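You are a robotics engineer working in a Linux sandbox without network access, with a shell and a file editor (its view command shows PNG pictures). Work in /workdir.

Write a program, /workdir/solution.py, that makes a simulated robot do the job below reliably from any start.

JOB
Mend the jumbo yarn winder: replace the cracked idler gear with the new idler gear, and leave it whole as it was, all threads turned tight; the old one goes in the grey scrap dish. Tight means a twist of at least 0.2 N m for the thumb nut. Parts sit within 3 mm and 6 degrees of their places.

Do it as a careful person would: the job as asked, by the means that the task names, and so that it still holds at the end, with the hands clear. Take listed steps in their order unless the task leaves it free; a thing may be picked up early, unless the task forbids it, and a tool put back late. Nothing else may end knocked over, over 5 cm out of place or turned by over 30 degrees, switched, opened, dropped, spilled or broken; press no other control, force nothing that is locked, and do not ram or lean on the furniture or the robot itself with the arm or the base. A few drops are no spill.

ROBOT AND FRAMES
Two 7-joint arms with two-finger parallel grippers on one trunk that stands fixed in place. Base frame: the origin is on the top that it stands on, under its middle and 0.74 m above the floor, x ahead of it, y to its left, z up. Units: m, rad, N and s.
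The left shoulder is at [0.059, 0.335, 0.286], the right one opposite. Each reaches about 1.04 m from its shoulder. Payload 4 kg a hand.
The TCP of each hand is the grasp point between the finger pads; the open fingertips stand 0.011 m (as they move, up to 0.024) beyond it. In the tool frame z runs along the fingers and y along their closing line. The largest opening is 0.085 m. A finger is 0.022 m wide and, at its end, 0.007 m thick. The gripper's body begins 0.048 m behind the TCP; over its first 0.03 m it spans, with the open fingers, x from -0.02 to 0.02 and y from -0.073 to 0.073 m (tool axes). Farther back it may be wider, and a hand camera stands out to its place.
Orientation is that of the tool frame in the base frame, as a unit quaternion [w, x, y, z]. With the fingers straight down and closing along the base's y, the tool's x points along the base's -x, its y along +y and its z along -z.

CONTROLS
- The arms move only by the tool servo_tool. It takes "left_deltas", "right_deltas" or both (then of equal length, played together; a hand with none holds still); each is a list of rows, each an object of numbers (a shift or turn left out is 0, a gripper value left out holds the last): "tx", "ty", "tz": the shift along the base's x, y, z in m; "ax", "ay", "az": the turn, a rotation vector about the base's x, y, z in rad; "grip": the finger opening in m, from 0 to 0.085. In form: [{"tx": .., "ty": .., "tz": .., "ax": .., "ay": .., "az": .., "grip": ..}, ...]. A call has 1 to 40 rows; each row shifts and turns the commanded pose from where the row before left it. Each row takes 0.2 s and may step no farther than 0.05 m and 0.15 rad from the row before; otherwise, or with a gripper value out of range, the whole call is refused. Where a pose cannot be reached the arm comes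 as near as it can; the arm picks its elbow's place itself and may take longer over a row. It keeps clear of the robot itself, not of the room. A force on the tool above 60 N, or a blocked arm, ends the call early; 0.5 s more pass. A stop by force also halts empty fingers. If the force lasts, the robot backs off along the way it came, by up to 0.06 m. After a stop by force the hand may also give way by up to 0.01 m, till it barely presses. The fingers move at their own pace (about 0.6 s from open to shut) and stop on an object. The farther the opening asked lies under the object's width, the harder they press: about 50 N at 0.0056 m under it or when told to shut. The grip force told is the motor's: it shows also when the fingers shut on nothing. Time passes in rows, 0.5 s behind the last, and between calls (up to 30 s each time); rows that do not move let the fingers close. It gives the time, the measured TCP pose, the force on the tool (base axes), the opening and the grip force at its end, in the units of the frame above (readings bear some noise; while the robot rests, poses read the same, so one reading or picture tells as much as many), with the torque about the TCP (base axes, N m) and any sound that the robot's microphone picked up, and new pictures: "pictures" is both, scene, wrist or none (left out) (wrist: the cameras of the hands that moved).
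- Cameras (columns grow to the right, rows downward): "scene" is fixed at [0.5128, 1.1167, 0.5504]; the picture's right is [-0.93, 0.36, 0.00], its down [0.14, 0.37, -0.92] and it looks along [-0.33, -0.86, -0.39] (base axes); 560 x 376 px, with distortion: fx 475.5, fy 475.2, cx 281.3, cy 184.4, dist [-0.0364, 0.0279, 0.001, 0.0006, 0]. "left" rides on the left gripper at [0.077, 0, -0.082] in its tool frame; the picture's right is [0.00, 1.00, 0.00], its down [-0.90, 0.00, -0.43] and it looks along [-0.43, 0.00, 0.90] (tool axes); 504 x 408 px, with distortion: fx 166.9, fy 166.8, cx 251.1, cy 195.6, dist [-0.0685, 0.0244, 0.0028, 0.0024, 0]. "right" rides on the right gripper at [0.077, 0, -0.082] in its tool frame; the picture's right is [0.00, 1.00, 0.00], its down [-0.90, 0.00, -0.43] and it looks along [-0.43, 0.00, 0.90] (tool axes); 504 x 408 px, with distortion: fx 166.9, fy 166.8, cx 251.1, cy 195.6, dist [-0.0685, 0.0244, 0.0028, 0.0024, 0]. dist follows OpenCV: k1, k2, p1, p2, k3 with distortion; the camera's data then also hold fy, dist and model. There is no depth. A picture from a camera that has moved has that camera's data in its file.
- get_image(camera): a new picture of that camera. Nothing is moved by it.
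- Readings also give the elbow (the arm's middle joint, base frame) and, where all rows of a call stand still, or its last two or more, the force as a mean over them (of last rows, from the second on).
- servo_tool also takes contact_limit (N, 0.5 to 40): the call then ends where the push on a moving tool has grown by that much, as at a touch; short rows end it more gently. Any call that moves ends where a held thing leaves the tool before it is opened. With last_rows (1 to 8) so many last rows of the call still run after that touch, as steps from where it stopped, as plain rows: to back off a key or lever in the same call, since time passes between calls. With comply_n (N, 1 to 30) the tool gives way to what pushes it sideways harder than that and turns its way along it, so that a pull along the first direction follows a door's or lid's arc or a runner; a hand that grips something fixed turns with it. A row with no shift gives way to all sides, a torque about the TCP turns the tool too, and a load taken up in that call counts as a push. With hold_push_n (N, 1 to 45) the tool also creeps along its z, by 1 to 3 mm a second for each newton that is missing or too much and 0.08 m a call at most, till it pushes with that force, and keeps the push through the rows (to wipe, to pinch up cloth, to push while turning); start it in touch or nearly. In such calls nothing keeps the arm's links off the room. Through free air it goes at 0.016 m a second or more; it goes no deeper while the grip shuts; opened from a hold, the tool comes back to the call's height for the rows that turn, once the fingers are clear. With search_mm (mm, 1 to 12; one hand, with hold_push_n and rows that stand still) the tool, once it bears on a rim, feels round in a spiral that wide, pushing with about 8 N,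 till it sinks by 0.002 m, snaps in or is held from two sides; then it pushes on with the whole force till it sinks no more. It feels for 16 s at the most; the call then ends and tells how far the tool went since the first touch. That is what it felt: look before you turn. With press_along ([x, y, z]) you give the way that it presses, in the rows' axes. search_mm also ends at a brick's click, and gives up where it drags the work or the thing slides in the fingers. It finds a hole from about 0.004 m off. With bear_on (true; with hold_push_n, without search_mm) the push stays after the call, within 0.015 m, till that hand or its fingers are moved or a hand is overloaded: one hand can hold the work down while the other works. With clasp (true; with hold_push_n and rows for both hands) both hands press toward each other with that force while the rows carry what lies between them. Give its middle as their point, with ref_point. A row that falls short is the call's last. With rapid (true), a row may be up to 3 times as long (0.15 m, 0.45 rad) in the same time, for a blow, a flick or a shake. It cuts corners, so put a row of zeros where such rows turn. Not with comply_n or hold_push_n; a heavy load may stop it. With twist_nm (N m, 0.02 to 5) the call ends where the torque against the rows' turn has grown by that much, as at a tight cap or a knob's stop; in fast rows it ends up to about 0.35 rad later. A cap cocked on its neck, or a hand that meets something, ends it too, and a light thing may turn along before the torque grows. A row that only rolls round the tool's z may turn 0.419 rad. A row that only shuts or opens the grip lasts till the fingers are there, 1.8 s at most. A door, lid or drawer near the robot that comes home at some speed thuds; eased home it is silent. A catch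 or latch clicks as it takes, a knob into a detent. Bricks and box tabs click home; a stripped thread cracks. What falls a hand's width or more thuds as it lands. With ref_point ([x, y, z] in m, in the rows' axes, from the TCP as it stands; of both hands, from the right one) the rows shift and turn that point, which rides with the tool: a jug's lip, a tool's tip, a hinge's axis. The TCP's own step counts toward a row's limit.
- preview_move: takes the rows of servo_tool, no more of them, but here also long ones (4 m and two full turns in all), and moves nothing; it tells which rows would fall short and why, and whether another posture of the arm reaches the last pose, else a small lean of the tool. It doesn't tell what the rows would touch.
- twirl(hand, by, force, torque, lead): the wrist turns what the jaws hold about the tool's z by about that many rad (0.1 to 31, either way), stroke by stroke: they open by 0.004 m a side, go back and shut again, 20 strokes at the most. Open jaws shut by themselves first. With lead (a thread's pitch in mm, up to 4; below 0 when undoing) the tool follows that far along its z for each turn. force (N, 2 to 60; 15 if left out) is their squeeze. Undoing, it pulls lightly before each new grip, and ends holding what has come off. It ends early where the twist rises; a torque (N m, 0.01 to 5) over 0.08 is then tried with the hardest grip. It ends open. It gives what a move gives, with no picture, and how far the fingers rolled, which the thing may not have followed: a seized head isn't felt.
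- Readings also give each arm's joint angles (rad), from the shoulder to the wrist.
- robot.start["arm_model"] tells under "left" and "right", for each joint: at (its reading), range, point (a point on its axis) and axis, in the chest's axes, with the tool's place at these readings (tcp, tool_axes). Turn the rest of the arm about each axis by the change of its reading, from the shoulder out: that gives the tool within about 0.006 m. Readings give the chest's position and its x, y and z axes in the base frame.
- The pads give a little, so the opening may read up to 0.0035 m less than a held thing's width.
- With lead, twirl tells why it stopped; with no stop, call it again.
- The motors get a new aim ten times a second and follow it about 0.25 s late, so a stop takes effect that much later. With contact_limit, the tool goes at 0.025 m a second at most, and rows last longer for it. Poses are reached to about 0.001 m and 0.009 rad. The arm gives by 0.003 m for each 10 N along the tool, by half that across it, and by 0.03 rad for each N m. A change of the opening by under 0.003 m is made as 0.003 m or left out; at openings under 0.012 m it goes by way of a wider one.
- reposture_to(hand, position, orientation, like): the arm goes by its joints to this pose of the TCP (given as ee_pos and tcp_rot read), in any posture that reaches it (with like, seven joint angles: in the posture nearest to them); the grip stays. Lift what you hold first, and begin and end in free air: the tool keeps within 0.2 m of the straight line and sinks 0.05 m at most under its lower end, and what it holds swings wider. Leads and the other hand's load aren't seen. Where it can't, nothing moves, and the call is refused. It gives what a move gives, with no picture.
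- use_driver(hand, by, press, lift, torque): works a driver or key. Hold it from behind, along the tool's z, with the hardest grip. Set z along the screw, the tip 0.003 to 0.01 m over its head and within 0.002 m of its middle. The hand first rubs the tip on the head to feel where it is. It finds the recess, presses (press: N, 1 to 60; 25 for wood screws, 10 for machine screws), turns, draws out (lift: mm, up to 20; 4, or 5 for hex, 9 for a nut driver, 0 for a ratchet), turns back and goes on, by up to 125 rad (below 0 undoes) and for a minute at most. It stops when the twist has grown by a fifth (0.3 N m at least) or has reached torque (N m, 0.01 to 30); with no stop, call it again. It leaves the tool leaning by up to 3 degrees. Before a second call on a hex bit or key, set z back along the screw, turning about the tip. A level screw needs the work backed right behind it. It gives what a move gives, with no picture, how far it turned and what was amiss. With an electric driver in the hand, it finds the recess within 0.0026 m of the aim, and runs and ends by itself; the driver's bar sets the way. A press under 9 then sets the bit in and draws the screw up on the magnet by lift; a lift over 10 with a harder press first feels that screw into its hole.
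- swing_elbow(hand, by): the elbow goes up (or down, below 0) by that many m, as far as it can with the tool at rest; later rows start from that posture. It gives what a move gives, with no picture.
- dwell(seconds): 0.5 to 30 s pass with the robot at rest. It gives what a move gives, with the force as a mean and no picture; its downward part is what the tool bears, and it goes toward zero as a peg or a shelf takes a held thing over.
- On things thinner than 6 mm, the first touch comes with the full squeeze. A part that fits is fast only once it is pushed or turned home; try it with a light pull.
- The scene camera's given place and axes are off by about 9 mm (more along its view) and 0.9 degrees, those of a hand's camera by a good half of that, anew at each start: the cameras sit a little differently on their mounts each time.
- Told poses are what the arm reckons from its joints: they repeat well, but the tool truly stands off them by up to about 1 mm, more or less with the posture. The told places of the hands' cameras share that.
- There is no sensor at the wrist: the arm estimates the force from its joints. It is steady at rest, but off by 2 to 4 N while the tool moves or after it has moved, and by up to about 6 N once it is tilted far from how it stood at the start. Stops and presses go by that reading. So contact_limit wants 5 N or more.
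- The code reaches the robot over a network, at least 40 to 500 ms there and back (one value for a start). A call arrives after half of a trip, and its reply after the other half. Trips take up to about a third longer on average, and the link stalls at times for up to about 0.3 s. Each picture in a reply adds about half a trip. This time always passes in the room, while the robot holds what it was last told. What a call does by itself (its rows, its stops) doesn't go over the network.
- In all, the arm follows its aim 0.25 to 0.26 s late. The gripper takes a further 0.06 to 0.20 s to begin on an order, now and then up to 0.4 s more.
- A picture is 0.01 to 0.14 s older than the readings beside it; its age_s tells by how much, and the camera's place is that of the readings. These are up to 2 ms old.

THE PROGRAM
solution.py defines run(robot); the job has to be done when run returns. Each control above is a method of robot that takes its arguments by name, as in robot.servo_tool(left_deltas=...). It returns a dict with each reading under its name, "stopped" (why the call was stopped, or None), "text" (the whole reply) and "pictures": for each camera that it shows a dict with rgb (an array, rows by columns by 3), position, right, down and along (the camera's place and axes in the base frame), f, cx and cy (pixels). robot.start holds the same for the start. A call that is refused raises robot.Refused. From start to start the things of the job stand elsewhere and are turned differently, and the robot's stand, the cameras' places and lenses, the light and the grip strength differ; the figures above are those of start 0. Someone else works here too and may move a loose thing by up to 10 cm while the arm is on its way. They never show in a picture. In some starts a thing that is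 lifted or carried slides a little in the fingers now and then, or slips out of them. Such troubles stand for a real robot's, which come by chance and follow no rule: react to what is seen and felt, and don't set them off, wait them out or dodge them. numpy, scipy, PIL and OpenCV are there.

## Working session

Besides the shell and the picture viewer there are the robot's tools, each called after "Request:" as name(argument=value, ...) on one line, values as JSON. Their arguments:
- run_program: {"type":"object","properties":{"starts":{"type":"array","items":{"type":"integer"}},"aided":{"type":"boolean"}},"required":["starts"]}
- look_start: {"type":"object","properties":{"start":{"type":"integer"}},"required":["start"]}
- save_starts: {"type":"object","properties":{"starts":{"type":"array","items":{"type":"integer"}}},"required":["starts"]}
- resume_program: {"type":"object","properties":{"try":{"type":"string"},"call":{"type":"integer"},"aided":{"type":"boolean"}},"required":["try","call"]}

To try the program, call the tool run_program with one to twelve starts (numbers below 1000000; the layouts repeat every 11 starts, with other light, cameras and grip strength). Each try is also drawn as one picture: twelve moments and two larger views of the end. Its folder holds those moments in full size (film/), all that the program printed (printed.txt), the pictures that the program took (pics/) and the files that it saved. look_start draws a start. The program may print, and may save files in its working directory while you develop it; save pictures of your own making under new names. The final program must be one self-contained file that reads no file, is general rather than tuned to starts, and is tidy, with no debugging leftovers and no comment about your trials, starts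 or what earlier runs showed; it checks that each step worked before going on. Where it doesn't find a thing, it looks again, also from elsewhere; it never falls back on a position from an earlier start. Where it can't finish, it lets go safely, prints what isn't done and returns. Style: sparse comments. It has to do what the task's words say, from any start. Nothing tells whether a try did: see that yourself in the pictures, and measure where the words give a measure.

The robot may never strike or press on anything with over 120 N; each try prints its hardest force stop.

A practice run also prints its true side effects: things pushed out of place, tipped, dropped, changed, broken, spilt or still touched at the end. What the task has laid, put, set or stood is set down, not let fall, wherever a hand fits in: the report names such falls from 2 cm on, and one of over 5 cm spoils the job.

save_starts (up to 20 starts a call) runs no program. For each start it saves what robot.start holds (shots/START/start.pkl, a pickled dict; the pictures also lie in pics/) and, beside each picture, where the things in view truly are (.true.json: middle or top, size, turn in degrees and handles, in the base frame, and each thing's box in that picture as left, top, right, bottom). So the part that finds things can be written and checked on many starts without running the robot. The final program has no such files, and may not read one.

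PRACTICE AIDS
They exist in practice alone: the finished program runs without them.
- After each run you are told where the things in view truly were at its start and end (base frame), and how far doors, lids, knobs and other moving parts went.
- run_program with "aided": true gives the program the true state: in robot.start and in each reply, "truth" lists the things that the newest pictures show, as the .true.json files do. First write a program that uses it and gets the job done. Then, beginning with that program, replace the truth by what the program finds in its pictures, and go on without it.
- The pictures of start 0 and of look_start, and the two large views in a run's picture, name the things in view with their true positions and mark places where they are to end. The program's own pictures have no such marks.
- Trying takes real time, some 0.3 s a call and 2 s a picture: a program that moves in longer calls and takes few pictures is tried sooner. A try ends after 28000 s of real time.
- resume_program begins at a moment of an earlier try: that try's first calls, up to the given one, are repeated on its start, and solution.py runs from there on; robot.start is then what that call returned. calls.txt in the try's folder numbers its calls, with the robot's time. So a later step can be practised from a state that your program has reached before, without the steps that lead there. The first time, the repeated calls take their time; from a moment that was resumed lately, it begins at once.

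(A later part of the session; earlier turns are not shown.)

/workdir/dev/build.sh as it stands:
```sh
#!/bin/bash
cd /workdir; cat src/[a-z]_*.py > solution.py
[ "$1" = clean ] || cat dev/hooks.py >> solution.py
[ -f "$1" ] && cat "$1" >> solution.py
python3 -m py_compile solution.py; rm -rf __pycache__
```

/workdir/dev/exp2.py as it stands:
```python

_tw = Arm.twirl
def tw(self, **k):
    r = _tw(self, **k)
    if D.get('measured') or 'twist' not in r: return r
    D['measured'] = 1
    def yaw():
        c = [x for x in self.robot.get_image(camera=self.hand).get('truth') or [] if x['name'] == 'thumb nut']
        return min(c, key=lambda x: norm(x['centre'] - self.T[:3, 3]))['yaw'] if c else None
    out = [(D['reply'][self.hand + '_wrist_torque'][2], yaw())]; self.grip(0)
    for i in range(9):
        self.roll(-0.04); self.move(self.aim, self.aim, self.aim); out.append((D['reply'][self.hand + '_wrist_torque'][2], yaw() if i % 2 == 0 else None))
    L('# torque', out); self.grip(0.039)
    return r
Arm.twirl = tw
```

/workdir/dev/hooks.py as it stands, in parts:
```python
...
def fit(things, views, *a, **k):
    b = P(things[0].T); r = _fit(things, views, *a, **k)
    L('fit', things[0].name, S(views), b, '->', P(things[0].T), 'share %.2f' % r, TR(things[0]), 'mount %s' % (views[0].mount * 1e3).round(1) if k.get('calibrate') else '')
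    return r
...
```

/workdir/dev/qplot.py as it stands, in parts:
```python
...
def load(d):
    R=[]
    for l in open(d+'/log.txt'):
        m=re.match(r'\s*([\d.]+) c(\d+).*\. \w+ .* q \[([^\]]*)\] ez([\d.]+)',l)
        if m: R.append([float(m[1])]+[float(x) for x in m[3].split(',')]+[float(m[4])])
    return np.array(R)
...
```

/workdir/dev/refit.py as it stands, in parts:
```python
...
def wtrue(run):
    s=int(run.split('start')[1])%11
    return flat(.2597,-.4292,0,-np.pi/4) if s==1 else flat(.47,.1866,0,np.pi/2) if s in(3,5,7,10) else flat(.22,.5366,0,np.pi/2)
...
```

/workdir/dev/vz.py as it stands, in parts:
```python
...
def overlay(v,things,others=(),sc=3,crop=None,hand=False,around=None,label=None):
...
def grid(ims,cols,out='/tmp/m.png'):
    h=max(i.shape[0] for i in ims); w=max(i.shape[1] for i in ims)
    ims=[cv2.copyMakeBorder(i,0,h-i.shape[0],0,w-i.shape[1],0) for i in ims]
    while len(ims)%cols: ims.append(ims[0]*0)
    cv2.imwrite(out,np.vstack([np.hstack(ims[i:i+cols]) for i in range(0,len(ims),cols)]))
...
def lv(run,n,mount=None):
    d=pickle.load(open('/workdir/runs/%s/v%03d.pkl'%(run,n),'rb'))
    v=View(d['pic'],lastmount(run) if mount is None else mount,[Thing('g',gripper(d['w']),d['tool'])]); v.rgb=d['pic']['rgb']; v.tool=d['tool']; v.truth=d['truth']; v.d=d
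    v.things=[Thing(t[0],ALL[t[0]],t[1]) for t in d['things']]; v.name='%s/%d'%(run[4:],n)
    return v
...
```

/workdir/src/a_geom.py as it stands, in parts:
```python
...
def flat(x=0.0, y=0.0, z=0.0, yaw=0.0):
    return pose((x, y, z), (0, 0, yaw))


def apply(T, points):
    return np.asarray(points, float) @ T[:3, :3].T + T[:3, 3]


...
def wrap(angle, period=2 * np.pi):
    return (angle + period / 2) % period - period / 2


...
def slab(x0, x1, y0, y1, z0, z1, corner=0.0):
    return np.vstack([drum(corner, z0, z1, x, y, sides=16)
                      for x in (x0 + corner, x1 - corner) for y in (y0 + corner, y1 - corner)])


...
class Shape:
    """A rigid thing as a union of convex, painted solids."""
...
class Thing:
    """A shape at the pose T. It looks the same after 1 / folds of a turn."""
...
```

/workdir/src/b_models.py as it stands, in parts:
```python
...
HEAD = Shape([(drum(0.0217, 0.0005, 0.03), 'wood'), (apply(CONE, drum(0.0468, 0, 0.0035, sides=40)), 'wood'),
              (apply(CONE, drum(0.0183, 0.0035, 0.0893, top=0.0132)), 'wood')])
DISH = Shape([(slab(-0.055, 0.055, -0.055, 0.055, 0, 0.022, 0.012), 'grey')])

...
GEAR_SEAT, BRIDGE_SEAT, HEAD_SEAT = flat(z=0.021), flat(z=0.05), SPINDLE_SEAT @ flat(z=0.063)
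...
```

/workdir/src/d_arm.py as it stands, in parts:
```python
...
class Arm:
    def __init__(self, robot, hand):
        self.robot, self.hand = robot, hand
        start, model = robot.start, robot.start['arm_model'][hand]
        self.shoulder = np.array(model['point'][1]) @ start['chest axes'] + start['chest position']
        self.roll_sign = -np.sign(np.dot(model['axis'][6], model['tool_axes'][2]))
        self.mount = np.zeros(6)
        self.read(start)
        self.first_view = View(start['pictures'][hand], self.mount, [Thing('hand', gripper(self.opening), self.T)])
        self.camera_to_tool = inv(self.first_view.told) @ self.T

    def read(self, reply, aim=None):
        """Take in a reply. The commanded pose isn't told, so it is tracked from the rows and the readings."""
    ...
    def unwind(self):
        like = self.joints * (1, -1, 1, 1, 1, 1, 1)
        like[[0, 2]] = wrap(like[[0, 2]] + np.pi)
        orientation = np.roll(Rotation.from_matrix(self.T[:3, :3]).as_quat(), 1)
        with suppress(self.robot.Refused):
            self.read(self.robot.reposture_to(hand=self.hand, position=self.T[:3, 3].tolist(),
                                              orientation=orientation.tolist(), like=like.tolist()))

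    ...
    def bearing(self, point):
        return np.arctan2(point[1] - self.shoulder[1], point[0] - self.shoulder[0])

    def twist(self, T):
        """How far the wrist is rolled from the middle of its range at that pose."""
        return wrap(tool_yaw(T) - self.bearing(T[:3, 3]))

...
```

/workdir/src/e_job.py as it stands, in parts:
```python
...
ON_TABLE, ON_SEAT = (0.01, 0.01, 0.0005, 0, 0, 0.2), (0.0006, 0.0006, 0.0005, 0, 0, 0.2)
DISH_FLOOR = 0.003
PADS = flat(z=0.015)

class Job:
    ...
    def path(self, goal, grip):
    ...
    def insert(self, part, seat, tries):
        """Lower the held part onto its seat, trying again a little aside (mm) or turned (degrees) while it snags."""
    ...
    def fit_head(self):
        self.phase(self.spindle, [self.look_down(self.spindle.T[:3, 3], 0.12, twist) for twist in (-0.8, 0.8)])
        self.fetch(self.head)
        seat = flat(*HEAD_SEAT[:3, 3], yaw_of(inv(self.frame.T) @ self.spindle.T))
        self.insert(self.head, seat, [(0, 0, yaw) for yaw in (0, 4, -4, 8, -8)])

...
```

View /tmp/m.png

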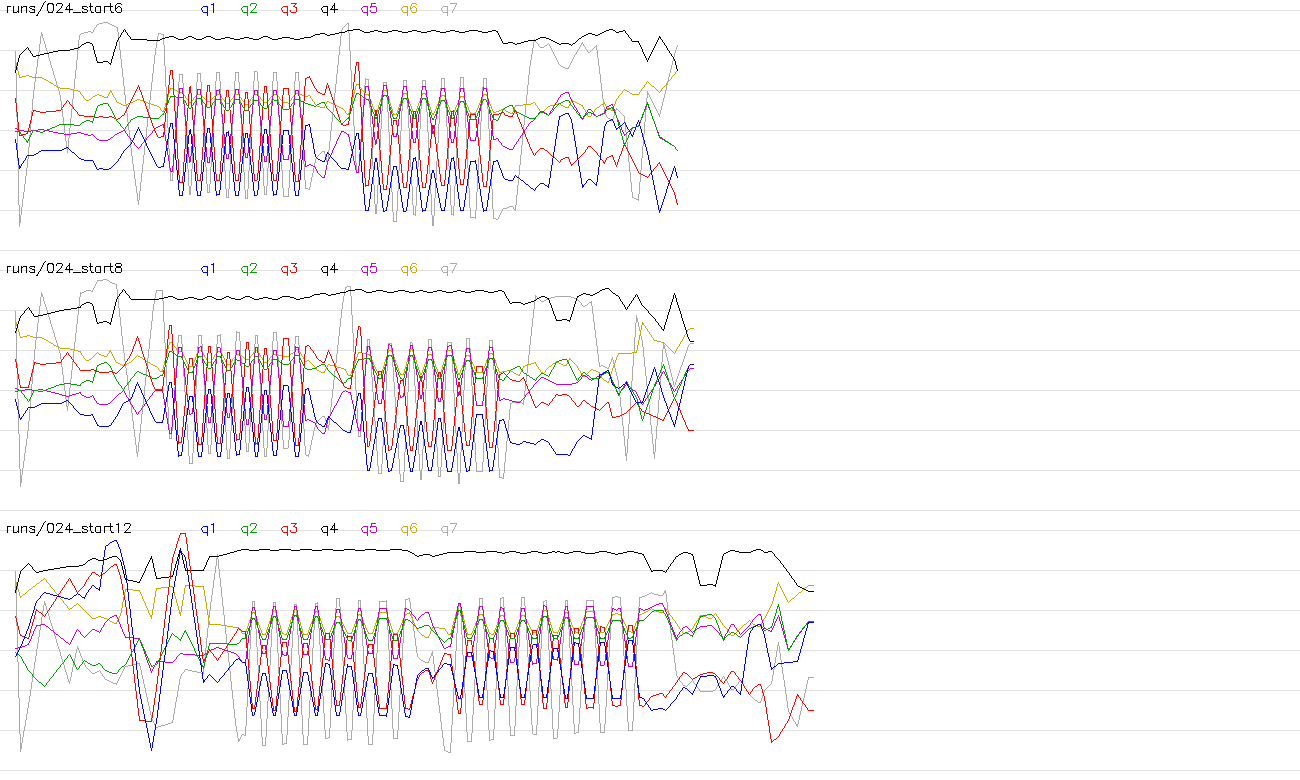

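```bash
cd /workdir && for s in 6 7 8 12; do grep -E 'fit (winding head|spindle|crank|frame)' runs/024_start$s/log.txt | cut -c1-200 | sed -E 's/ +/ /g'; echo; done; python3 - <<'EOF'
import sys; sys.path.insert(0,'/workdir/dev')
from refit import *
ims=[]
for run in ('024_start12','024_start6','024_start7'):
    W=wtrue(run)
    for n in (4,5,6):
        v=lv(run,n); ims.append(overlay(v,[Thing('h',HEAD,W@HEAD_SEAT)],sc=2,around=90,label=v.name))
grid(ims,3)
EOF
```

```text
 25.8 c9 fit crank [v0,v1,v2,v3] (220.8 450.1 0.0 y90.1 t0.0) -> (220.7 450.3 0.1 y90.0 t0.0) share 0.95 TRUE d=[0.7 0.3 0.6] y90 t0 
 25.8 c9 fit frame [v0,v1,v2,v3] (220.6 537.2 0.0 y90.1 t0.0) -> (220.6 537.2 0.0 y90.0 t0.0) share 0.95 mount [ 3.3 -2. -1.7 0. -1. -1.2]
 42.2 c13 fit winding head [v4,v5] (220.9 584.1 63.0 y113.6 t0.0) -> (220.7 583.8 63.1 y107.9 t0.0) share 0.73 TRUE d=[ 0.3 0.8 -0.4] y108 t0 
 49.9 c15 fit winding head [v6] (220.6 583.8 63.0 y107.9 t0.0) -> (220.7 583.6 63.0 y107.1 t0.0) share 0.69 TRUE d=[ 0.4 0.6 -0.5] y108 t0 
 55.5 c19 fit winding head [v7] (220.9 583.2 63.4 y107.3 t0.4) -> (221.5 583.8 63.3 y107.3 t0.4) share 0.67 TRUE d=[ 0.8 0.8 -0.2] y108 t0 
 61.2 c22 fit winding head [v8] (244.8 759.6 39.8 y108.4 t0.4) -> (244.7 759.6 39.8 y108.4 t0.4) share 0.70 TRUE d=[1. 1.6 0.3] y109 t0 
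 61.2 c22 fit winding head [v8] (244.8 759.6 39.8 y108.4 t0.4) -> (244.6 759.2 38.5 y108.4 t0.8) share 0.92 TRUE d=[ 0.9 1.9 -1. ] y109 t0 
 69.2 c27 fit winding head [v9] (244.8 759.9 0.0 y108.4 t0.0) -> (244.2 759.6 -0.1 y108.4 t0.0) share 0.99 TRUE d=[ 0.9 0.6 -0.6] y109 t0 
 86.5 c35 fit frame [v10,v11,v12,v13] (220.6 537.2 0.0 y90.0 t0.0) -> (220.2 537.1 0.0 y90.2 t0.0) share 0.91 mount [ 4.6 -2.5 -2.7 -1.8 -3.8 -4.4]
 86.5 c35 fit crank [v10,v11,v12,v13] (220.7 450.2 0.0 y90.1 t0.0) -> (220.5 450.4 -0.1 y90.0 t0.0) share 0.90 TRUE d=[0.5 0.4 0.4] y90 t0 
 86.5 c35 fit spindle [v10,v11,v12,v13] (219.3 582.7 0.0 y103.6 t0.0) -> (219.4 582.8 0.0 y104.9 t0.0) share 0.60 TRUE d=[-0.6 -0.2 0.5] y108 t0 

 25.7 c9 fit crank [v0,v1,v2,v3] (471.4 98.3 0.0 y89.6 t0.0) -> (471.3 98.3 0.0 y89.6 t0.0) share 0.88 TRUE d=[ 1.3 -1.7 0.5] y90 t0 
 25.7 c9 fit frame [v0,v1,v2,v3] (471.7 185.1 0.0 y89.6 t0.0) -> (471.7 185.3 0.0 y89.7 t0.0) share 0.90 mount [-0.9 3.1 10.3 -2.4 0.6 5.5]
 45.4 c13 fit winding head [v4,v5] (471.5 232.1 63.0 y107.7 t0.0) -> (471.6 232.2 62.9 y109.6 t0.0) share 0.72 TRUE d=[ 1.3 -0.9 -0.6] y108 t0 
 51.1 c15 fit winding head [v6] (472.0 231.9 63.0 y109.6 t0.0) -> (471.6 232.3 63.1 y110.2 t0.0) share 0.64 TRUE d=[ 1.2 -0.8 -0.4] y108 t0 
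 56.5 c19 fit winding head [v7] (472.2 231.4 63.7 y110.2 t0.1) -> (471.2 232.8 63.7 y110.2 t0.2) share 0.60 TRUE d=[ 0.7 -0.1 0.2] y108 t0 
 62.3 c22 fit winding head [v8] (495.0 409.1 40.0 y121.8 t0.2) -> (494.7 409.1 40.0 y121.8 t0.1) share 0.71 TRUE d=[0.2 0.2 0.5] y120 t0 
 62.3 c22 fit winding head [v8] (495.0 409.1 40.0 y121.8 t0.2) -> (494.7 409.1 37.4 y121.8 t0.2) share 0.93 TRUE d=[ 0.2 0.3 -2.1] y120 t0 
 70.6 c27 fit winding head [v9] (494.5 409.1 0.0 y121.7 t0.0) -> (494.9 408.7 -0.3 y120.3 t0.0) share 0.99 TRUE d=[ 1.4 0.6 -0.8] y120 t0 
 89.2 c35 fit frame [v10,v11,v12,v13] (471.7 185.3 0.0 y89.7 t0.0) -> (471.7 186.2 0.0 y90.1 t0.0) share 0.85 mount [-1.8 3.3 9.2 -1.7 2.2 0.5]
 89.2 c35 fit crank [v10,v11,v12,v13] (471.9 99.9 0.0 y90.1 t0.0) -> (471.8 100.0 0.2 y90.2 t0.0) share 0.81 TRUE d=[ 1.8 -0. 0.7] y90 t0 
 89.2 c35 fit spindle [v10,v11,v12,v13] (471.9 231.8 -0.0 y110.0 t0.0) -> (471.8 231.9 0.0 y108.6 t0.0) share 0.60 TRUE d=[ 1.8 -1.1 0.5] y108 t0 

 26.0 c9 fit crank [v0,v1,v2,v3] (220.1 450.3 0.0 y90.0 t0.0) -> (220.2 450.3 0.1 y89.9 t0.0) share 0.87 TRUE d=[0.2 0.3 0.6] y90 t0 
 26.0 c9 fit frame [v0,v1,v2,v3] (220.1 537.4 0.0 y90.0 t0.0) -> (220.1 537.5 0.0 y89.9 t0.0) share 0.89 mount [-2.7 -7.2 3.4 12. -0.8 -7.5]
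 42.4 c13 fit winding head [v4,v5] (220.2 583.8 63.0 y107.9 t0.0) -> (220.1 583.7 62.8 y105.8 t0.0) share 0.78 TRUE d=[-0.1 0.7 -0.7] y108 t0 
 50.1 c15 fit winding head [v6] (220.2 584.1 63.0 y105.8 t0.0) -> (220.1 583.5 62.9 y108.6 t0.0) share 0.62 TRUE d=[-0.2 0.5 -0.5] y108 t0 
 55.4 c19 fit winding head [v7] (219.9 583.8 64.2 y108.5 t0.0) -> (220.6 583.8 64.1 y108.5 t0.0) share 0.56 TRUE d=[0.2 0.9 0.6] y108 t0 
 61.0 c22 fit winding head [v8] (245.0 760.0 39.9 y108.6 t0.4) -> (244.7 760.2 39.9 y108.6 t0.4) share 0.60 TRUE d=[-0.9 1.5 0.4] y108 t0 
 61.0 c22 fit winding head [v8] (243.8 760.0 36.9 y108.6 t0.4) -> (244.4 759.9 36.8 y108.6 t1.0) share 0.86 TRUE d=[-1.4 1.9 -2.7] y108 t0 
 69.0 c27 fit winding head [v9] (245.1 760.1 0.0 y108.6 t0.0) -> (245.1 759.3 -0.1 y107.6 t0.0) share 1.00 TRUE d=[-0.2 0.3 -0.6] y108 t0 
 85.9 c35 fit frame [v10,v11,v12,v13] (220.1 537.5 0.0 y89.9 t0.0) -> (219.7 537.4 0.0 y90.2 t0.0) share 0.88 mount [ -2.3 -7.1 2. 11.8 -1.6 -13.6]
 85.9 c35 fit crank [v10,v11,v12,v13] (220.0 450.6 0.0 y90.2 t0.0) -> (220.1 450.8 -0.1 y90.2 t0.0) share 0.87 TRUE d=[0.1 0.8 0.4] y90 t0 
 85.9 c35 fit spindle [v10,v11,v12,v13] (219.2 583.0 -0.0 y106.1 t0.0) -> (219.3 583.1 0.0 y106.1 t0.0) share 0.60 TRUE d=[-0.7 0.1 0.5] y108 t0 

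 28.0 c9 fit crank [v0,v1,v2,v3] (197.0 -367.3 0.0 y-45.0 t0.0) -> (197.2 -367.6 0.1 y-45.1 t0.0) share 0.91 TRUE d=[-0.8 0.4 0.6] y-45 t0 
 28.0 c9 fit frame [v0,v1,v2,v3] (258.2 -429.1 0.0 y-45.0 t0.0) -> (258.3 -429.1 0.0 y-45.1 t0.0) share 0.89 mount [-3.2 1.7 -0.6 -2. 7. -5.8]
 48.5 c13 fit winding head [v4,v5] (291.0 -462.9 63.0 y-27.1 t0.0) -> (290.8 -462.9 62.9 y-29.8 t0.0) share 0.73 TRUE d=[-1.3 -1.5 -0.6] y-27 t0 
 53.0 c15 fit winding head [v6] (291.2 -462.1 63.0 y-29.8 t0.0) -> (291.0 -462.6 62.9 y-32.7 t0.0) share 0.71 TRUE d=[-1.2 -1.2 -0.6] y-27 t0 
 59.1 c19 fit winding head [v7] (290.9 -461.4 62.9 y-32.8 t0.2) -> (290.1 -461.9 62.9 y-32.8 t0.2) share 0.36 TRUE d=[-1.2 0.4 -0.6] y-27 t1 
 66.2 c22 fit winding head [v8] (319.8 -224.2 40.1 y22.8 t0.1) -> (321.6 -224.6 40.1 y22.8 t0.1) share 0.94 TRUE d=[ 0.5 -2.2 -0.4] y29 t1 
 66.2 c22 fit winding head [v8] (322.3 -224.2 40.1 y22.8 t0.1) -> (320.9 -225.3 38.8 y22.8 t0.9) share 0.89 TRUE d=[ 0.8 -2.5 -1.7] y29 t1 
 75.4 c27 fit winding head [v9] (320.6 -225.1 0.0 y23.2 t0.0) -> (320.2 -224.1 -0.3 y30.2 t0.0) share 0.93 TRUE d=[ 1.1 -1.6 -0.7] y29 t0 
 136.1 c41 fit frame [v10,v11,v12,v13] (258.3 -429.1 0.0 y-45.1 t0.0) -> (259.8 -428.7 0.0 y-44.9 t0.0) share 0.88 mount [-5.8 0.4 -1.6 -6.2 13.4 -5.5]
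 136.1 c41 fit crank [v10,v11,v12,v13] (198.2 -367.6 0.0 y-45.0 t0.0) -> (198.3 -367.5 -0.1 y-44.9 t0.0) share 0.88 TRUE d=[0.3 0.5 0.4] y-45 t0 
 136.1 c41 fit spindle [v10,v11,v12,v13] (292.5 -462.4 -0.0 y-25.1 t0.0) -> (292.6 -462.2 -0.0 y-26.6 t0.0) share 0.65 TRUE d=[ 0.6 -0.2 0.5] y-27 t0 
```

View /tmp/m.png

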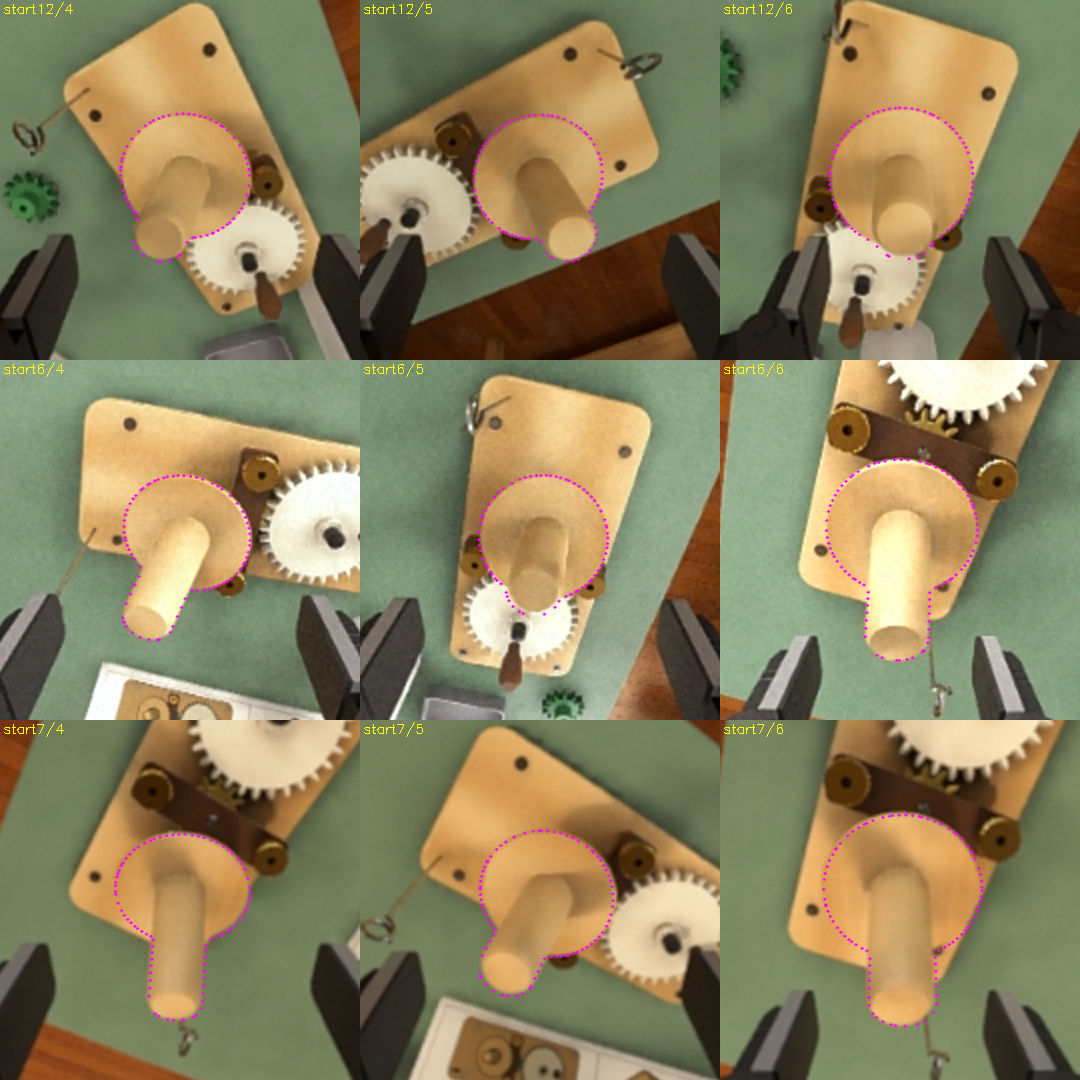

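```bash
cd /workdir && python3 - <<'EOF'
p='src/b_models.py'; s=open(p).read()
s=s.replace("DISH = Shape([(slab(-0.055, 0.055, -0.055, 0.055, 0, 0.022, 0.012), 'grey')])",
"""DISH_FLOOR, DISH_BLOCK = 0.003, slab(-0.055, 0.055, -0.055, 0.055, 0, 0.022, 0.012)
DISH_WALLS = slab(0.052, 0.055, -0.044, 0.044, 0, 0.022), DISH_BLOCK[(DISH_BLOCK[:, :2] > 0.042).all(1)]
DISH = Shape([(DISH_BLOCK * (1, 1, DISH_FLOOR / 0.022), 'grey')]
             + [(apply(flat(yaw=k * np.pi / 2), wall), 'grey') for wall in DISH_WALLS for k in range(4)])""")
open(p,'w').write(s)
p='src/d_arm.py'; s=open(p).read()
s=s.replace('''        like = self.joints * (1, -1, 1, 1, 1, 1, 1)
        like[[0, 2]] = wrap(like[[0, 2]] + np.pi)
''','''        like = self.joints * (0, 0, 0, 1, 0, 1, 0)
        like[[0, 6]] = self.swing_sign * self.bearing(self.T[:3, 3]), self.roll_sign * self.twist(self.T)
''')
s=s.replace("        self.mount = np.zeros(6)\n","        self.swing_sign = np.sign(model['axis'][0][2])\n        self.mount = np.zeros(6)\n")
open(p,'w').write(s)
p='src/e_job.py'; s=open(p).read()
s=s.replace("DISH_FLOOR = 0.003\n","").replace("(0, 4, -4, 8, -8)","(0, 4, -4, 8, -8, 12, -12)")
open(p,'w').write(s)
EOF
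dev/build.sh dev/exp2.py; python3 - <<'EOF'
import sys; sys.path.insert(0,'/workdir/dev')
from refit import *
for run in ('024_start6','024_start7','024_start8','024_start12'):
    v=lv(run,29); 
    for name in ('cracked gear','scrap dish'):
        t=[t for t in v.things if t.name==name][0]
        print(run,name,fit([t],[v],ON_TABLE,[o for o in v.things if o is not t],(6,4,3,2,1.5)).round(2),(t.T[:3,3]*1e3).round(1))
    s=pickle.load(open('/workdir/runs/%s/start.pkl'%run,'rb'))
print([(h,np.round(s['arm_model'][h]['axis'][0],2)) for h in ('left','right')])
EOF
```

```text
024_start6 cracked gear 0.77 [174.9 226.5   3. ]
024_start6 scrap dish 1.0 [171.8 227.4   0.9]
024_start7 cracked gear 0.6 [ 471.4 -190.     3. ]
024_start7 scrap dish 1.0 [ 470.6 -189.9    0. ]
024_start8 cracked gear 0.69 [221.2 160.6   3. ]
024_start8 scrap dish 1.0 [220.3 160.1   0.8]
024_start12 cracked gear 0.68 [ 106.5 -170.4    3. ]
024_start12 scrap dish 0.93 [ 110.4 -168.5    0.5]
[('left', array([ 0.,  0., -1.])), ('right', array([0., 0., 1.]))]
```

Request:
run_program(starts=[8,12,9,10,13,14,17,18], aided=true)

```text
start 8: the program ran to its end; ended at 817 s after 371 calls; force stops 0; side effects: none; picture: runs/025_start8/film.png
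truly, at the start (base frame, m): crank wheel middle [0.22, 0.45, 0.054], turned 90.0 degrees; idler gear middle [0.166, 0.276, 0.014], turned -75.0 degrees; gear bridge middle [0.22, 0.561, 0.055], turned 90.0 degrees; winding head middle [0.22, 0.584, 0.125], turned 108.0 degrees; axle cap middle [0.22, 0.45, 0.051], turned 90.0 degrees; thumb nut middle [0.27, 0.537, 0.068], turned 90.0 degrees; thumb nut middle [0.17, 0.537, 0.068], turned 90.0 degrees; cracked idler gear middle [0.218, 0.537, 0.035], turned 90.0 degrees; grey scrap dish top [0.22, 0.16, 0.003], turned 90.0 degrees; folded orange t-shirt middle [0.204, -0.143, 0.052], turned 90.0 degrees
truly, at the end (base frame, m): crank wheel middle [0.22, 0.45, 0.054], turned 90.0 degrees; idler gear middle [0.22, 0.536, 0.035], turned -76.0 degrees; gear bridge middle [0.22, 0.561, 0.055], turned 90.0 degrees; winding head middle [0.219, 0.584, 0.125], turned 105.0 degrees; axle cap middle [0.22, 0.45, 0.051], turned 90.0 degrees; thumb nut middle [0.27, 0.537, 0.068], turned 52.0 degrees; thumb nut middle [0.17, 0.537, 0.068], turned 49.0 degrees; cracked idler gear middle [0.219, 0.16, 0.018], turned 76.0 degrees; grey scrap dish top [0.22, 0.16, 0.003], turned 90.0 degrees; grey scrap dish middle [0.22, 0.16, 0.011], turned 90.0 degrees; folded orange t-shirt middle [0.204, -0.143, 0.052], turned 90.0 degrees; folded orange t-shirt middle [0.202, -0.15, 0.031], turned 91.0 degrees; folded orange t-shirt middle [0.214, -0.144, 0.01], turned 89.0 degrees
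t 816.4 looks 64

start 12: the program ran to its end; ended at 1074 s after 451 calls; force stops 0; side effects: none; picture: runs/025_start12/film.png
truly, at the start (base frame, m): crank wheel middle [0.198, -0.368, 0.054], turned -45.0 degrees; spindle gear middle [0.292, -0.462, 0.05], turned -27.0 degrees; idler gear middle [0.43, -0.353, 0.014], turned 147.0 degrees; gear bridge middle [0.277, -0.446, 0.055], turned -45.0 degrees; winding head middle [0.293, -0.462, 0.125], turned -27.0 degrees; axle cap middle [0.198, -0.368, 0.051], turned -45.0 degrees; thumb nut middle [0.224, -0.464, 0.068], turned -45.0 degrees; thumb nut middle [0.295, -0.393, 0.068], turned -45.0 degrees; cracked idler gear middle [0.261, -0.428, 0.035], turned -45.0 degrees; grey scrap dish top [0.11, -0.169, 0.003], turned 128.0 degrees; winder leaflet middle [0.379, 0.018, 0.133], turned -38.0 degrees
truly, at the end (base frame, m): crank wheel middle [0.198, -0.368, 0.054], turned -45.0 degrees; spindle gear middle [0.292, -0.462, 0.05], turned -27.0 degrees; idler gear middle [0.26, -0.428, 0.035], turned 67.0 degrees; gear bridge middle [0.277, -0.446, 0.055], turned -45.0 degrees; winding head middle [0.293, -0.462, 0.125], turned -25.0 degrees; axle cap middle [0.198, -0.368, 0.051], turned -45.0 degrees; thumb nut middle [0.224, -0.464, 0.068], turned 119.0 degrees; thumb nut middle [0.295, -0.393, 0.068], turned -117.0 degrees; cracked idler gear middle [0.11, -0.166, 0.018], turned 54.0 degrees; grey scrap dish top [0.11, -0.169, 0.003], turned 128.0 degrees; grey scrap dish middle [0.11, -0.169, 0.011], turned 128.0 degrees; winder leaflet middle [0.379, 0.018, 0.133], turned -38.0 degrees; folded orange t-shirt middle [-0.21, 0.063, 0.052], turned -45.0 degrees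; folded orange t-shirt middle [-0.213, 0.069, 0.031], turned -44.0 degrees; folded orange t-shirt middle [-0.218, 0.056, 0.01], turned -46.0 degrees
t 1072.0 looks 88

start 9: the program ran to its end; ended at 834 s after 364 calls; force stops 0; side effects: none; picture: runs/025_start9/film.png
truly, at the start (base frame, m): crank wheel middle [0.22, 0.45, 0.054], turned 90.0 degrees; spindle gear middle [0.22, 0.583, 0.05], turned 108.0 degrees; idler gear middle [0.291, 0.29, 0.014], turned -136.0 degrees; gear bridge middle [0.22, 0.561, 0.055], turned 90.0 degrees; winding head middle [0.22, 0.584, 0.125], turned 108.0 degrees; axle cap middle [0.22, 0.45, 0.051], turned 90.0 degrees; thumb nut middle [0.27, 0.537, 0.068], turned 90.0 degrees; thumb nut middle [0.17, 0.537, 0.068], turned 90.0 degrees; cracked idler gear middle [0.218, 0.537, 0.035], turned 90.0 degrees; grey scrap dish top [0.22, 0.16, 0.003], turned 90.0 degrees; grey scrap dish middle [0.22, 0.16, 0.011], turned 90.0 degrees; folded orange t-shirt middle [0.204, -0.143, 0.052], turned 90.0 degrees; folded orange t-shirt middle [0.202, -0.15, 0.031], turned 91.0 degrees
truly, at the end (base frame, m): crank wheel middle [0.22, 0.45, 0.054], turned 90.0 degrees; spindle gear middle [0.22, 0.583, 0.05], turned 108.0 degrees; idler gear middle [0.22, 0.537, 0.035], turned 145.0 degrees; gear bridge middle [0.22, 0.561, 0.055], turned 90.0 degrees; winding head middle [-0.016, 0.728, 0.039], turned -100.0 degrees; axle cap middle [0.22, 0.45, 0.051], turned 90.0 degrees; thumb nut middle [0.27, 0.537, 0.068], turned 6.0 degrees; thumb nut middle [0.17, 0.537, 0.068], turned -113.0 degrees; cracked idler gear middle [0.218, 0.161, 0.018], turned 76.0 degrees; grey scrap dish top [0.22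, 0.16, 0.003], turned 90.0 degrees
Stopped because the winding head was not found. Not done: put back the winding head; check the result
t 833.2 looks 65

start 10: the program ran to its end; ended at 840 s after 355 calls; force stops 0; side effects: none; picture: runs/025_start10/film.png
truly, at the start (base frame, m): crank wheel middle [0.47, 0.1, 0.054], turned 90.0 degrees; spindle gear middle [0.47, 0.233, 0.05], turned 108.0 degrees; idler gear middle [0.363, -0.069, 0.014], turned -135.0 degrees; gear bridge middle [0.47, 0.211, 0.055], turned 90.0 degrees; winding head middle [0.47, 0.234, 0.125], turned 108.0 degrees; axle cap middle [0.47, 0.1, 0.051], turned 90.0 degrees; thumb nut middle [0.52, 0.187, 0.068], turned 90.0 degrees; thumb nut middle [0.42, 0.187, 0.068], turned 90.0 degrees; cracked idler gear middle [0.468, 0.187, 0.035], turned 90.0 degrees; grey scrap dish top [0.47, -0.19, 0.003], turned 90.0 degrees; grey scrap dish middle [0.47, -0.19, 0.011], turned 90.0 degrees; winder leaflet middle [0.177, -0.051, 0.133], turned 85.0 degrees
truly, at the end (base frame, m): crank wheel middle [0.47, 0.1, 0.054], turned 90.0 degrees; idler gear middle [0.47, 0.186, 0.035], turned -159.0 degrees; gear bridge middle [0.47, 0.211, 0.055], turned 90.0 degrees; winding head middle [0.47, 0.233, 0.125], turned 108.0 degrees; axle cap middle [0.47, 0.1, 0.051], turned 90.0 degrees; thumb nut middle [0.52, 0.187, 0.068], turned -144.0 degrees; thumb nut middle [0.42, 0.187, 0.068], turned -136.0 degrees; cracked idler gear middle [0.468, -0.19, 0.018], turned 72.0 degrees; grey scrap dish top [0.47, -0.19, 0.003], turned 90.0 degrees; grey scrap dish middle [0.47, -0.19, 0.011], turned 90.0 degrees; winder leaflet middle [0.177, -0.051, 0.133], turned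 85.0 degrees; folded orange t-shirt middle [0.454, -0.493, 0.052], turned 90.0 degrees; folded orange t-shirt middle [0.452, -0.5, 0.031], turned 91.0 degrees; folded orange t-shirt middle [0.464, -0.494, 0.01], turned 89.0 degrees
t 838.0 looks 59

start 13: the program ran to its end; ended at 817 s after 361 calls; force stops 0; side effects: none; picture: runs/025_start13/film.png
truly, at the start (base frame, m): crank wheel middle [0.22, 0.45, 0.054], turned 90.0 degrees; idler gear middle [0.332, 0.287, 0.014], turned -119.0 degrees; gear bridge middle [0.22, 0.561, 0.055], turned 90.0 degrees; winding head middle [0.22, 0.584, 0.125], turned 108.0 degrees; axle cap middle [0.22, 0.45, 0.051], turned 90.0 degrees; thumb nut middle [0.27, 0.537, 0.068], turned 90.0 degrees; thumb nut middle [0.17, 0.537, 0.068], turned 90.0 degrees; cracked idler gear middle [0.218, 0.537, 0.035], turned 90.0 degrees; grey scrap dish top [0.202, 0.264, 0.003], turned 173.0 degrees
truly, at the end (base frame, m): crank wheel middle [0.22, 0.45, 0.054], turned 90.0 degrees; idler gear middle [0.22, 0.537, 0.035], turned 173.0 degrees; gear bridge middle [0.22, 0.561, 0.055], turned 90.0 degrees; winding head middle [0.22, 0.584, 0.125], turned 105.0 degrees; axle cap middle [0.22, 0.45, 0.051], turned 90.0 degrees; thumb nut middle [0.27, 0.537, 0.068], turned 6.0 degrees; thumb nut middle [0.17, 0.537, 0.068], turned -122.0 degrees; cracked idler gear middle [0.203, 0.264, 0.018], turned 99.0 degrees; grey scrap dish top [0.202, 0.264, 0.003], turned 173.0 degrees; grey scrap dish middle [0.202, 0.264, 0.011], turned 173.0 degrees; winder leaflet middle [-0.139, 0.387, 0.133], turned 95.0 degrees; folded orange t-shirt middle [0.204, -0.143, 0.052], turned 90.0 degrees
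t 815.6 looks 60

start 14: the program ran to its end; ended at 887 s after 354 calls; force stops 0; side effects: none; picture: runs/025_start14/film.png
truly, at the start (base frame, m): crank wheel middle [0.47, 0.1, 0.054], turned 90.0 degrees; spindle gear middle [0.47, 0.233, 0.05], turned 108.0 degrees; idler gear middle [0.353, -0.029, 0.014], turned 66.0 degrees; gear bridge middle [0.47, 0.211, 0.055], turned 90.0 degrees; winding head middle [0.47, 0.234, 0.125], turned 108.0 degrees; axle cap middle [0.47, 0.1, 0.051], turned 90.0 degrees; thumb nut middle [0.52, 0.187, 0.068], turned 90.0 degrees; thumb nut middle [0.42, 0.187, 0.068], turned 90.0 degrees; cracked idler gear middle [0.468, 0.187, 0.035], turned 90.0 degrees; grey scrap dish top [0.47, -0.19, 0.003], turned 90.0 degrees; winder leaflet middle [0.159, -0.019, 0.133], turned 90.0 degrees; grey scrap dish middle [0.47, -0.19, 0.011], turned 90.0 degrees
truly, at the end (base frame, m): crank wheel middle [0.47, 0.1, 0.054], turned 90.0 degrees; idler gear middle [0.47, 0.187, 0.035], turned 35.0 degrees; gear bridge middle [0.47, 0.211, 0.055], turned 90.0 degrees; winding head middle [0.47, 0.234, 0.125], turned 108.0 degrees; axle cap middle [0.47, 0.1, 0.051], turned 90.0 degrees; thumb nut middle [0.52, 0.187, 0.068], turned -131.0 degrees; thumb nut middle [0.42, 0.187, 0.068], turned -4.0 degrees; cracked idler gear middle [0.47, -0.188, 0.018], turned 71.0 degrees; grey scrap dish top [0.47, -0.19, 0.003], turned 90.0 degrees; grey scrap dish middle [0.47, -0.19, 0.011], turned 90.0 degrees; winder leaflet middle [0.159, -0.019, 0.133], turned 90.0 degrees; folded orange t-shirt middle [0.454, -0.493, 0.052], turned 90.0 degrees; folded orange t-shirt middle [0.452, -0.5, 0.031],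 turned 91.0 degrees; folded orange t-shirt middle [0.464, -0.494, 0.01], turned 89.0 degrees
t 884.3 looks 60

start 17: the program ran to its end; ended at 895 s after 356 calls; force stops 0; side effects: none; picture: runs/025_start17/film.png
truly, at the start (base frame, m): crank wheel middle [0.22, 0.45, 0.054], turned 90.0 degrees; spindle gear middle [0.22, 0.583, 0.05], turned 108.0 degrees; idler gear middle [0.307, 0.287, 0.014], turned 43.0 degrees; gear bridge middle [0.22, 0.561, 0.055], turned 90.0 degrees; winding head middle [0.22, 0.584, 0.125], turned 108.0 degrees; axle cap middle [0.22, 0.45, 0.051], turned 90.0 degrees; thumb nut middle [0.27, 0.537, 0.068], turned 90.0 degrees; thumb nut middle [0.17, 0.537, 0.068], turned 90.0 degrees; cracked idler gear middle [0.218, 0.537, 0.035], turned 90.0 degrees; grey scrap dish top [0.172, 0.227, 0.003], turned -93.0 degrees; folded orange t-shirt middle [0.204, -0.143, 0.052], turned 90.0 degrees; folded orange t-shirt middle [0.202, -0.15, 0.031], turned 91.0 degrees; folded orange t-shirt middle [0.214, -0.144, 0.01], turned 89.0 degrees
truly, at the end (base frame, m): crank wheel middle [0.22, 0.45, 0.054], turned 90.0 degrees; spindle gear middle [0.22, 0.583, 0.05], turned 104.0 degrees; idler gear middle [0.221, 0.536, 0.035], turned -48.0 degrees; gear bridge middle [0.22, 0.561, 0.055], turned 90.0 degrees; winding head middle [0.22, 0.584, 0.125], turned 104.0 degrees; axle cap middle [0.22, 0.45, 0.051], turned 90.0 degrees; thumb nut middle [0.27, 0.537, 0.068], turned 52.0 degrees; thumb nut middle [0.17, 0.537, 0.068], turned -26.0 degrees; cracked idler gear middle [0.172, 0.226, 0.018], turned 82.0 degrees; grey scrap dish top [0.172, 0.227, 0.003], turned -93.0 degrees; grey scrap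 dish middle [0.172, 0.227, 0.011], turned -93.0 degrees; winder leaflet middle [-0.159, 0.457, 0.133], turned 81.0 degrees; folded orange t-shirt middle [0.204, -0.143, 0.052], turned 90.0 degrees; folded orange t-shirt middle [0.202, -0.15, 0.031], turned 91.0 degrees; folded orange t-shirt middle [0.214, -0.144, 0.01], turned 89.0 degrees
t 892.4 looks 58

start 18: the program ran to its end; ended at 824 s after 351 calls; force stops 0; side effects: none; picture: runs/025_start18/film.png
truly, at the start (base frame, m): crank wheel middle [0.47, 0.1, 0.054], turned 90.0 degrees; spindle gear middle [0.47, 0.233, 0.05], turned 108.0 degrees; idler gear middle [0.493, -0.068, 0.014], turned 147.0 degrees; gear bridge middle [0.47, 0.211, 0.055], turned 90.0 degrees; winding head middle [0.47, 0.234, 0.125], turned 108.0 degrees; axle cap middle [0.47, 0.1, 0.051], turned 90.0 degrees; thumb nut middle [0.52, 0.187, 0.068], turned 90.0 degrees; thumb nut middle [0.42, 0.187, 0.068], turned 90.0 degrees; cracked idler gear middle [0.468, 0.187, 0.035], turned 90.0 degrees; grey scrap dish top [0.47, -0.19, 0.003], turned 90.0 degrees; winder leaflet middle [0.187, 0.025, 0.133], turned 98.0 degrees; grey scrap dish middle [0.47, -0.19, 0.011], turned 90.0 degrees
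truly, at the end (base frame, m): crank wheel middle [0.47, 0.1, 0.054], turned 90.0 degrees; spindle gear middle [0.47, 0.234, 0.05], turned 108.0 degrees; idler gear middle [0.47, 0.187, 0.035], turned 90.0 degrees; gear bridge middle [0.47, 0.211, 0.055], turned 90.0 degrees; winding head middle [0.47, 0.234, 0.125], turned 108.0 degrees; axle cap middle [0.47, 0.1, 0.051], turned 90.0 degrees; thumb nut middle [0.52, 0.187, 0.068], turned -125.0 degrees; thumb nut middle [0.42, 0.187, 0.068], turned -141.0 degrees; cracked idler gear middle [0.469, -0.189, 0.018], turned 71.0 degrees; grey scrap dish top [0.47, -0.19, 0.003], turned 90.0 degrees; grey scrap dish middle [0.47, -0.19, 0.011], turned 90.0 degrees; winder leaflet middle [0.187, 0.025, 0.133], turned 98.0 degrees; folded orange t-shirt middle [0.454, -0.493, 0.052], turned 90.0 degrees; folded orange t-shirt middle [0.452, -0.5, 0.031], turned 91.0 degrees; folded orange t-shirt middle [0.464, -0.494, 0.01], turned 89.0 degrees
t 822.1 looks 58
```

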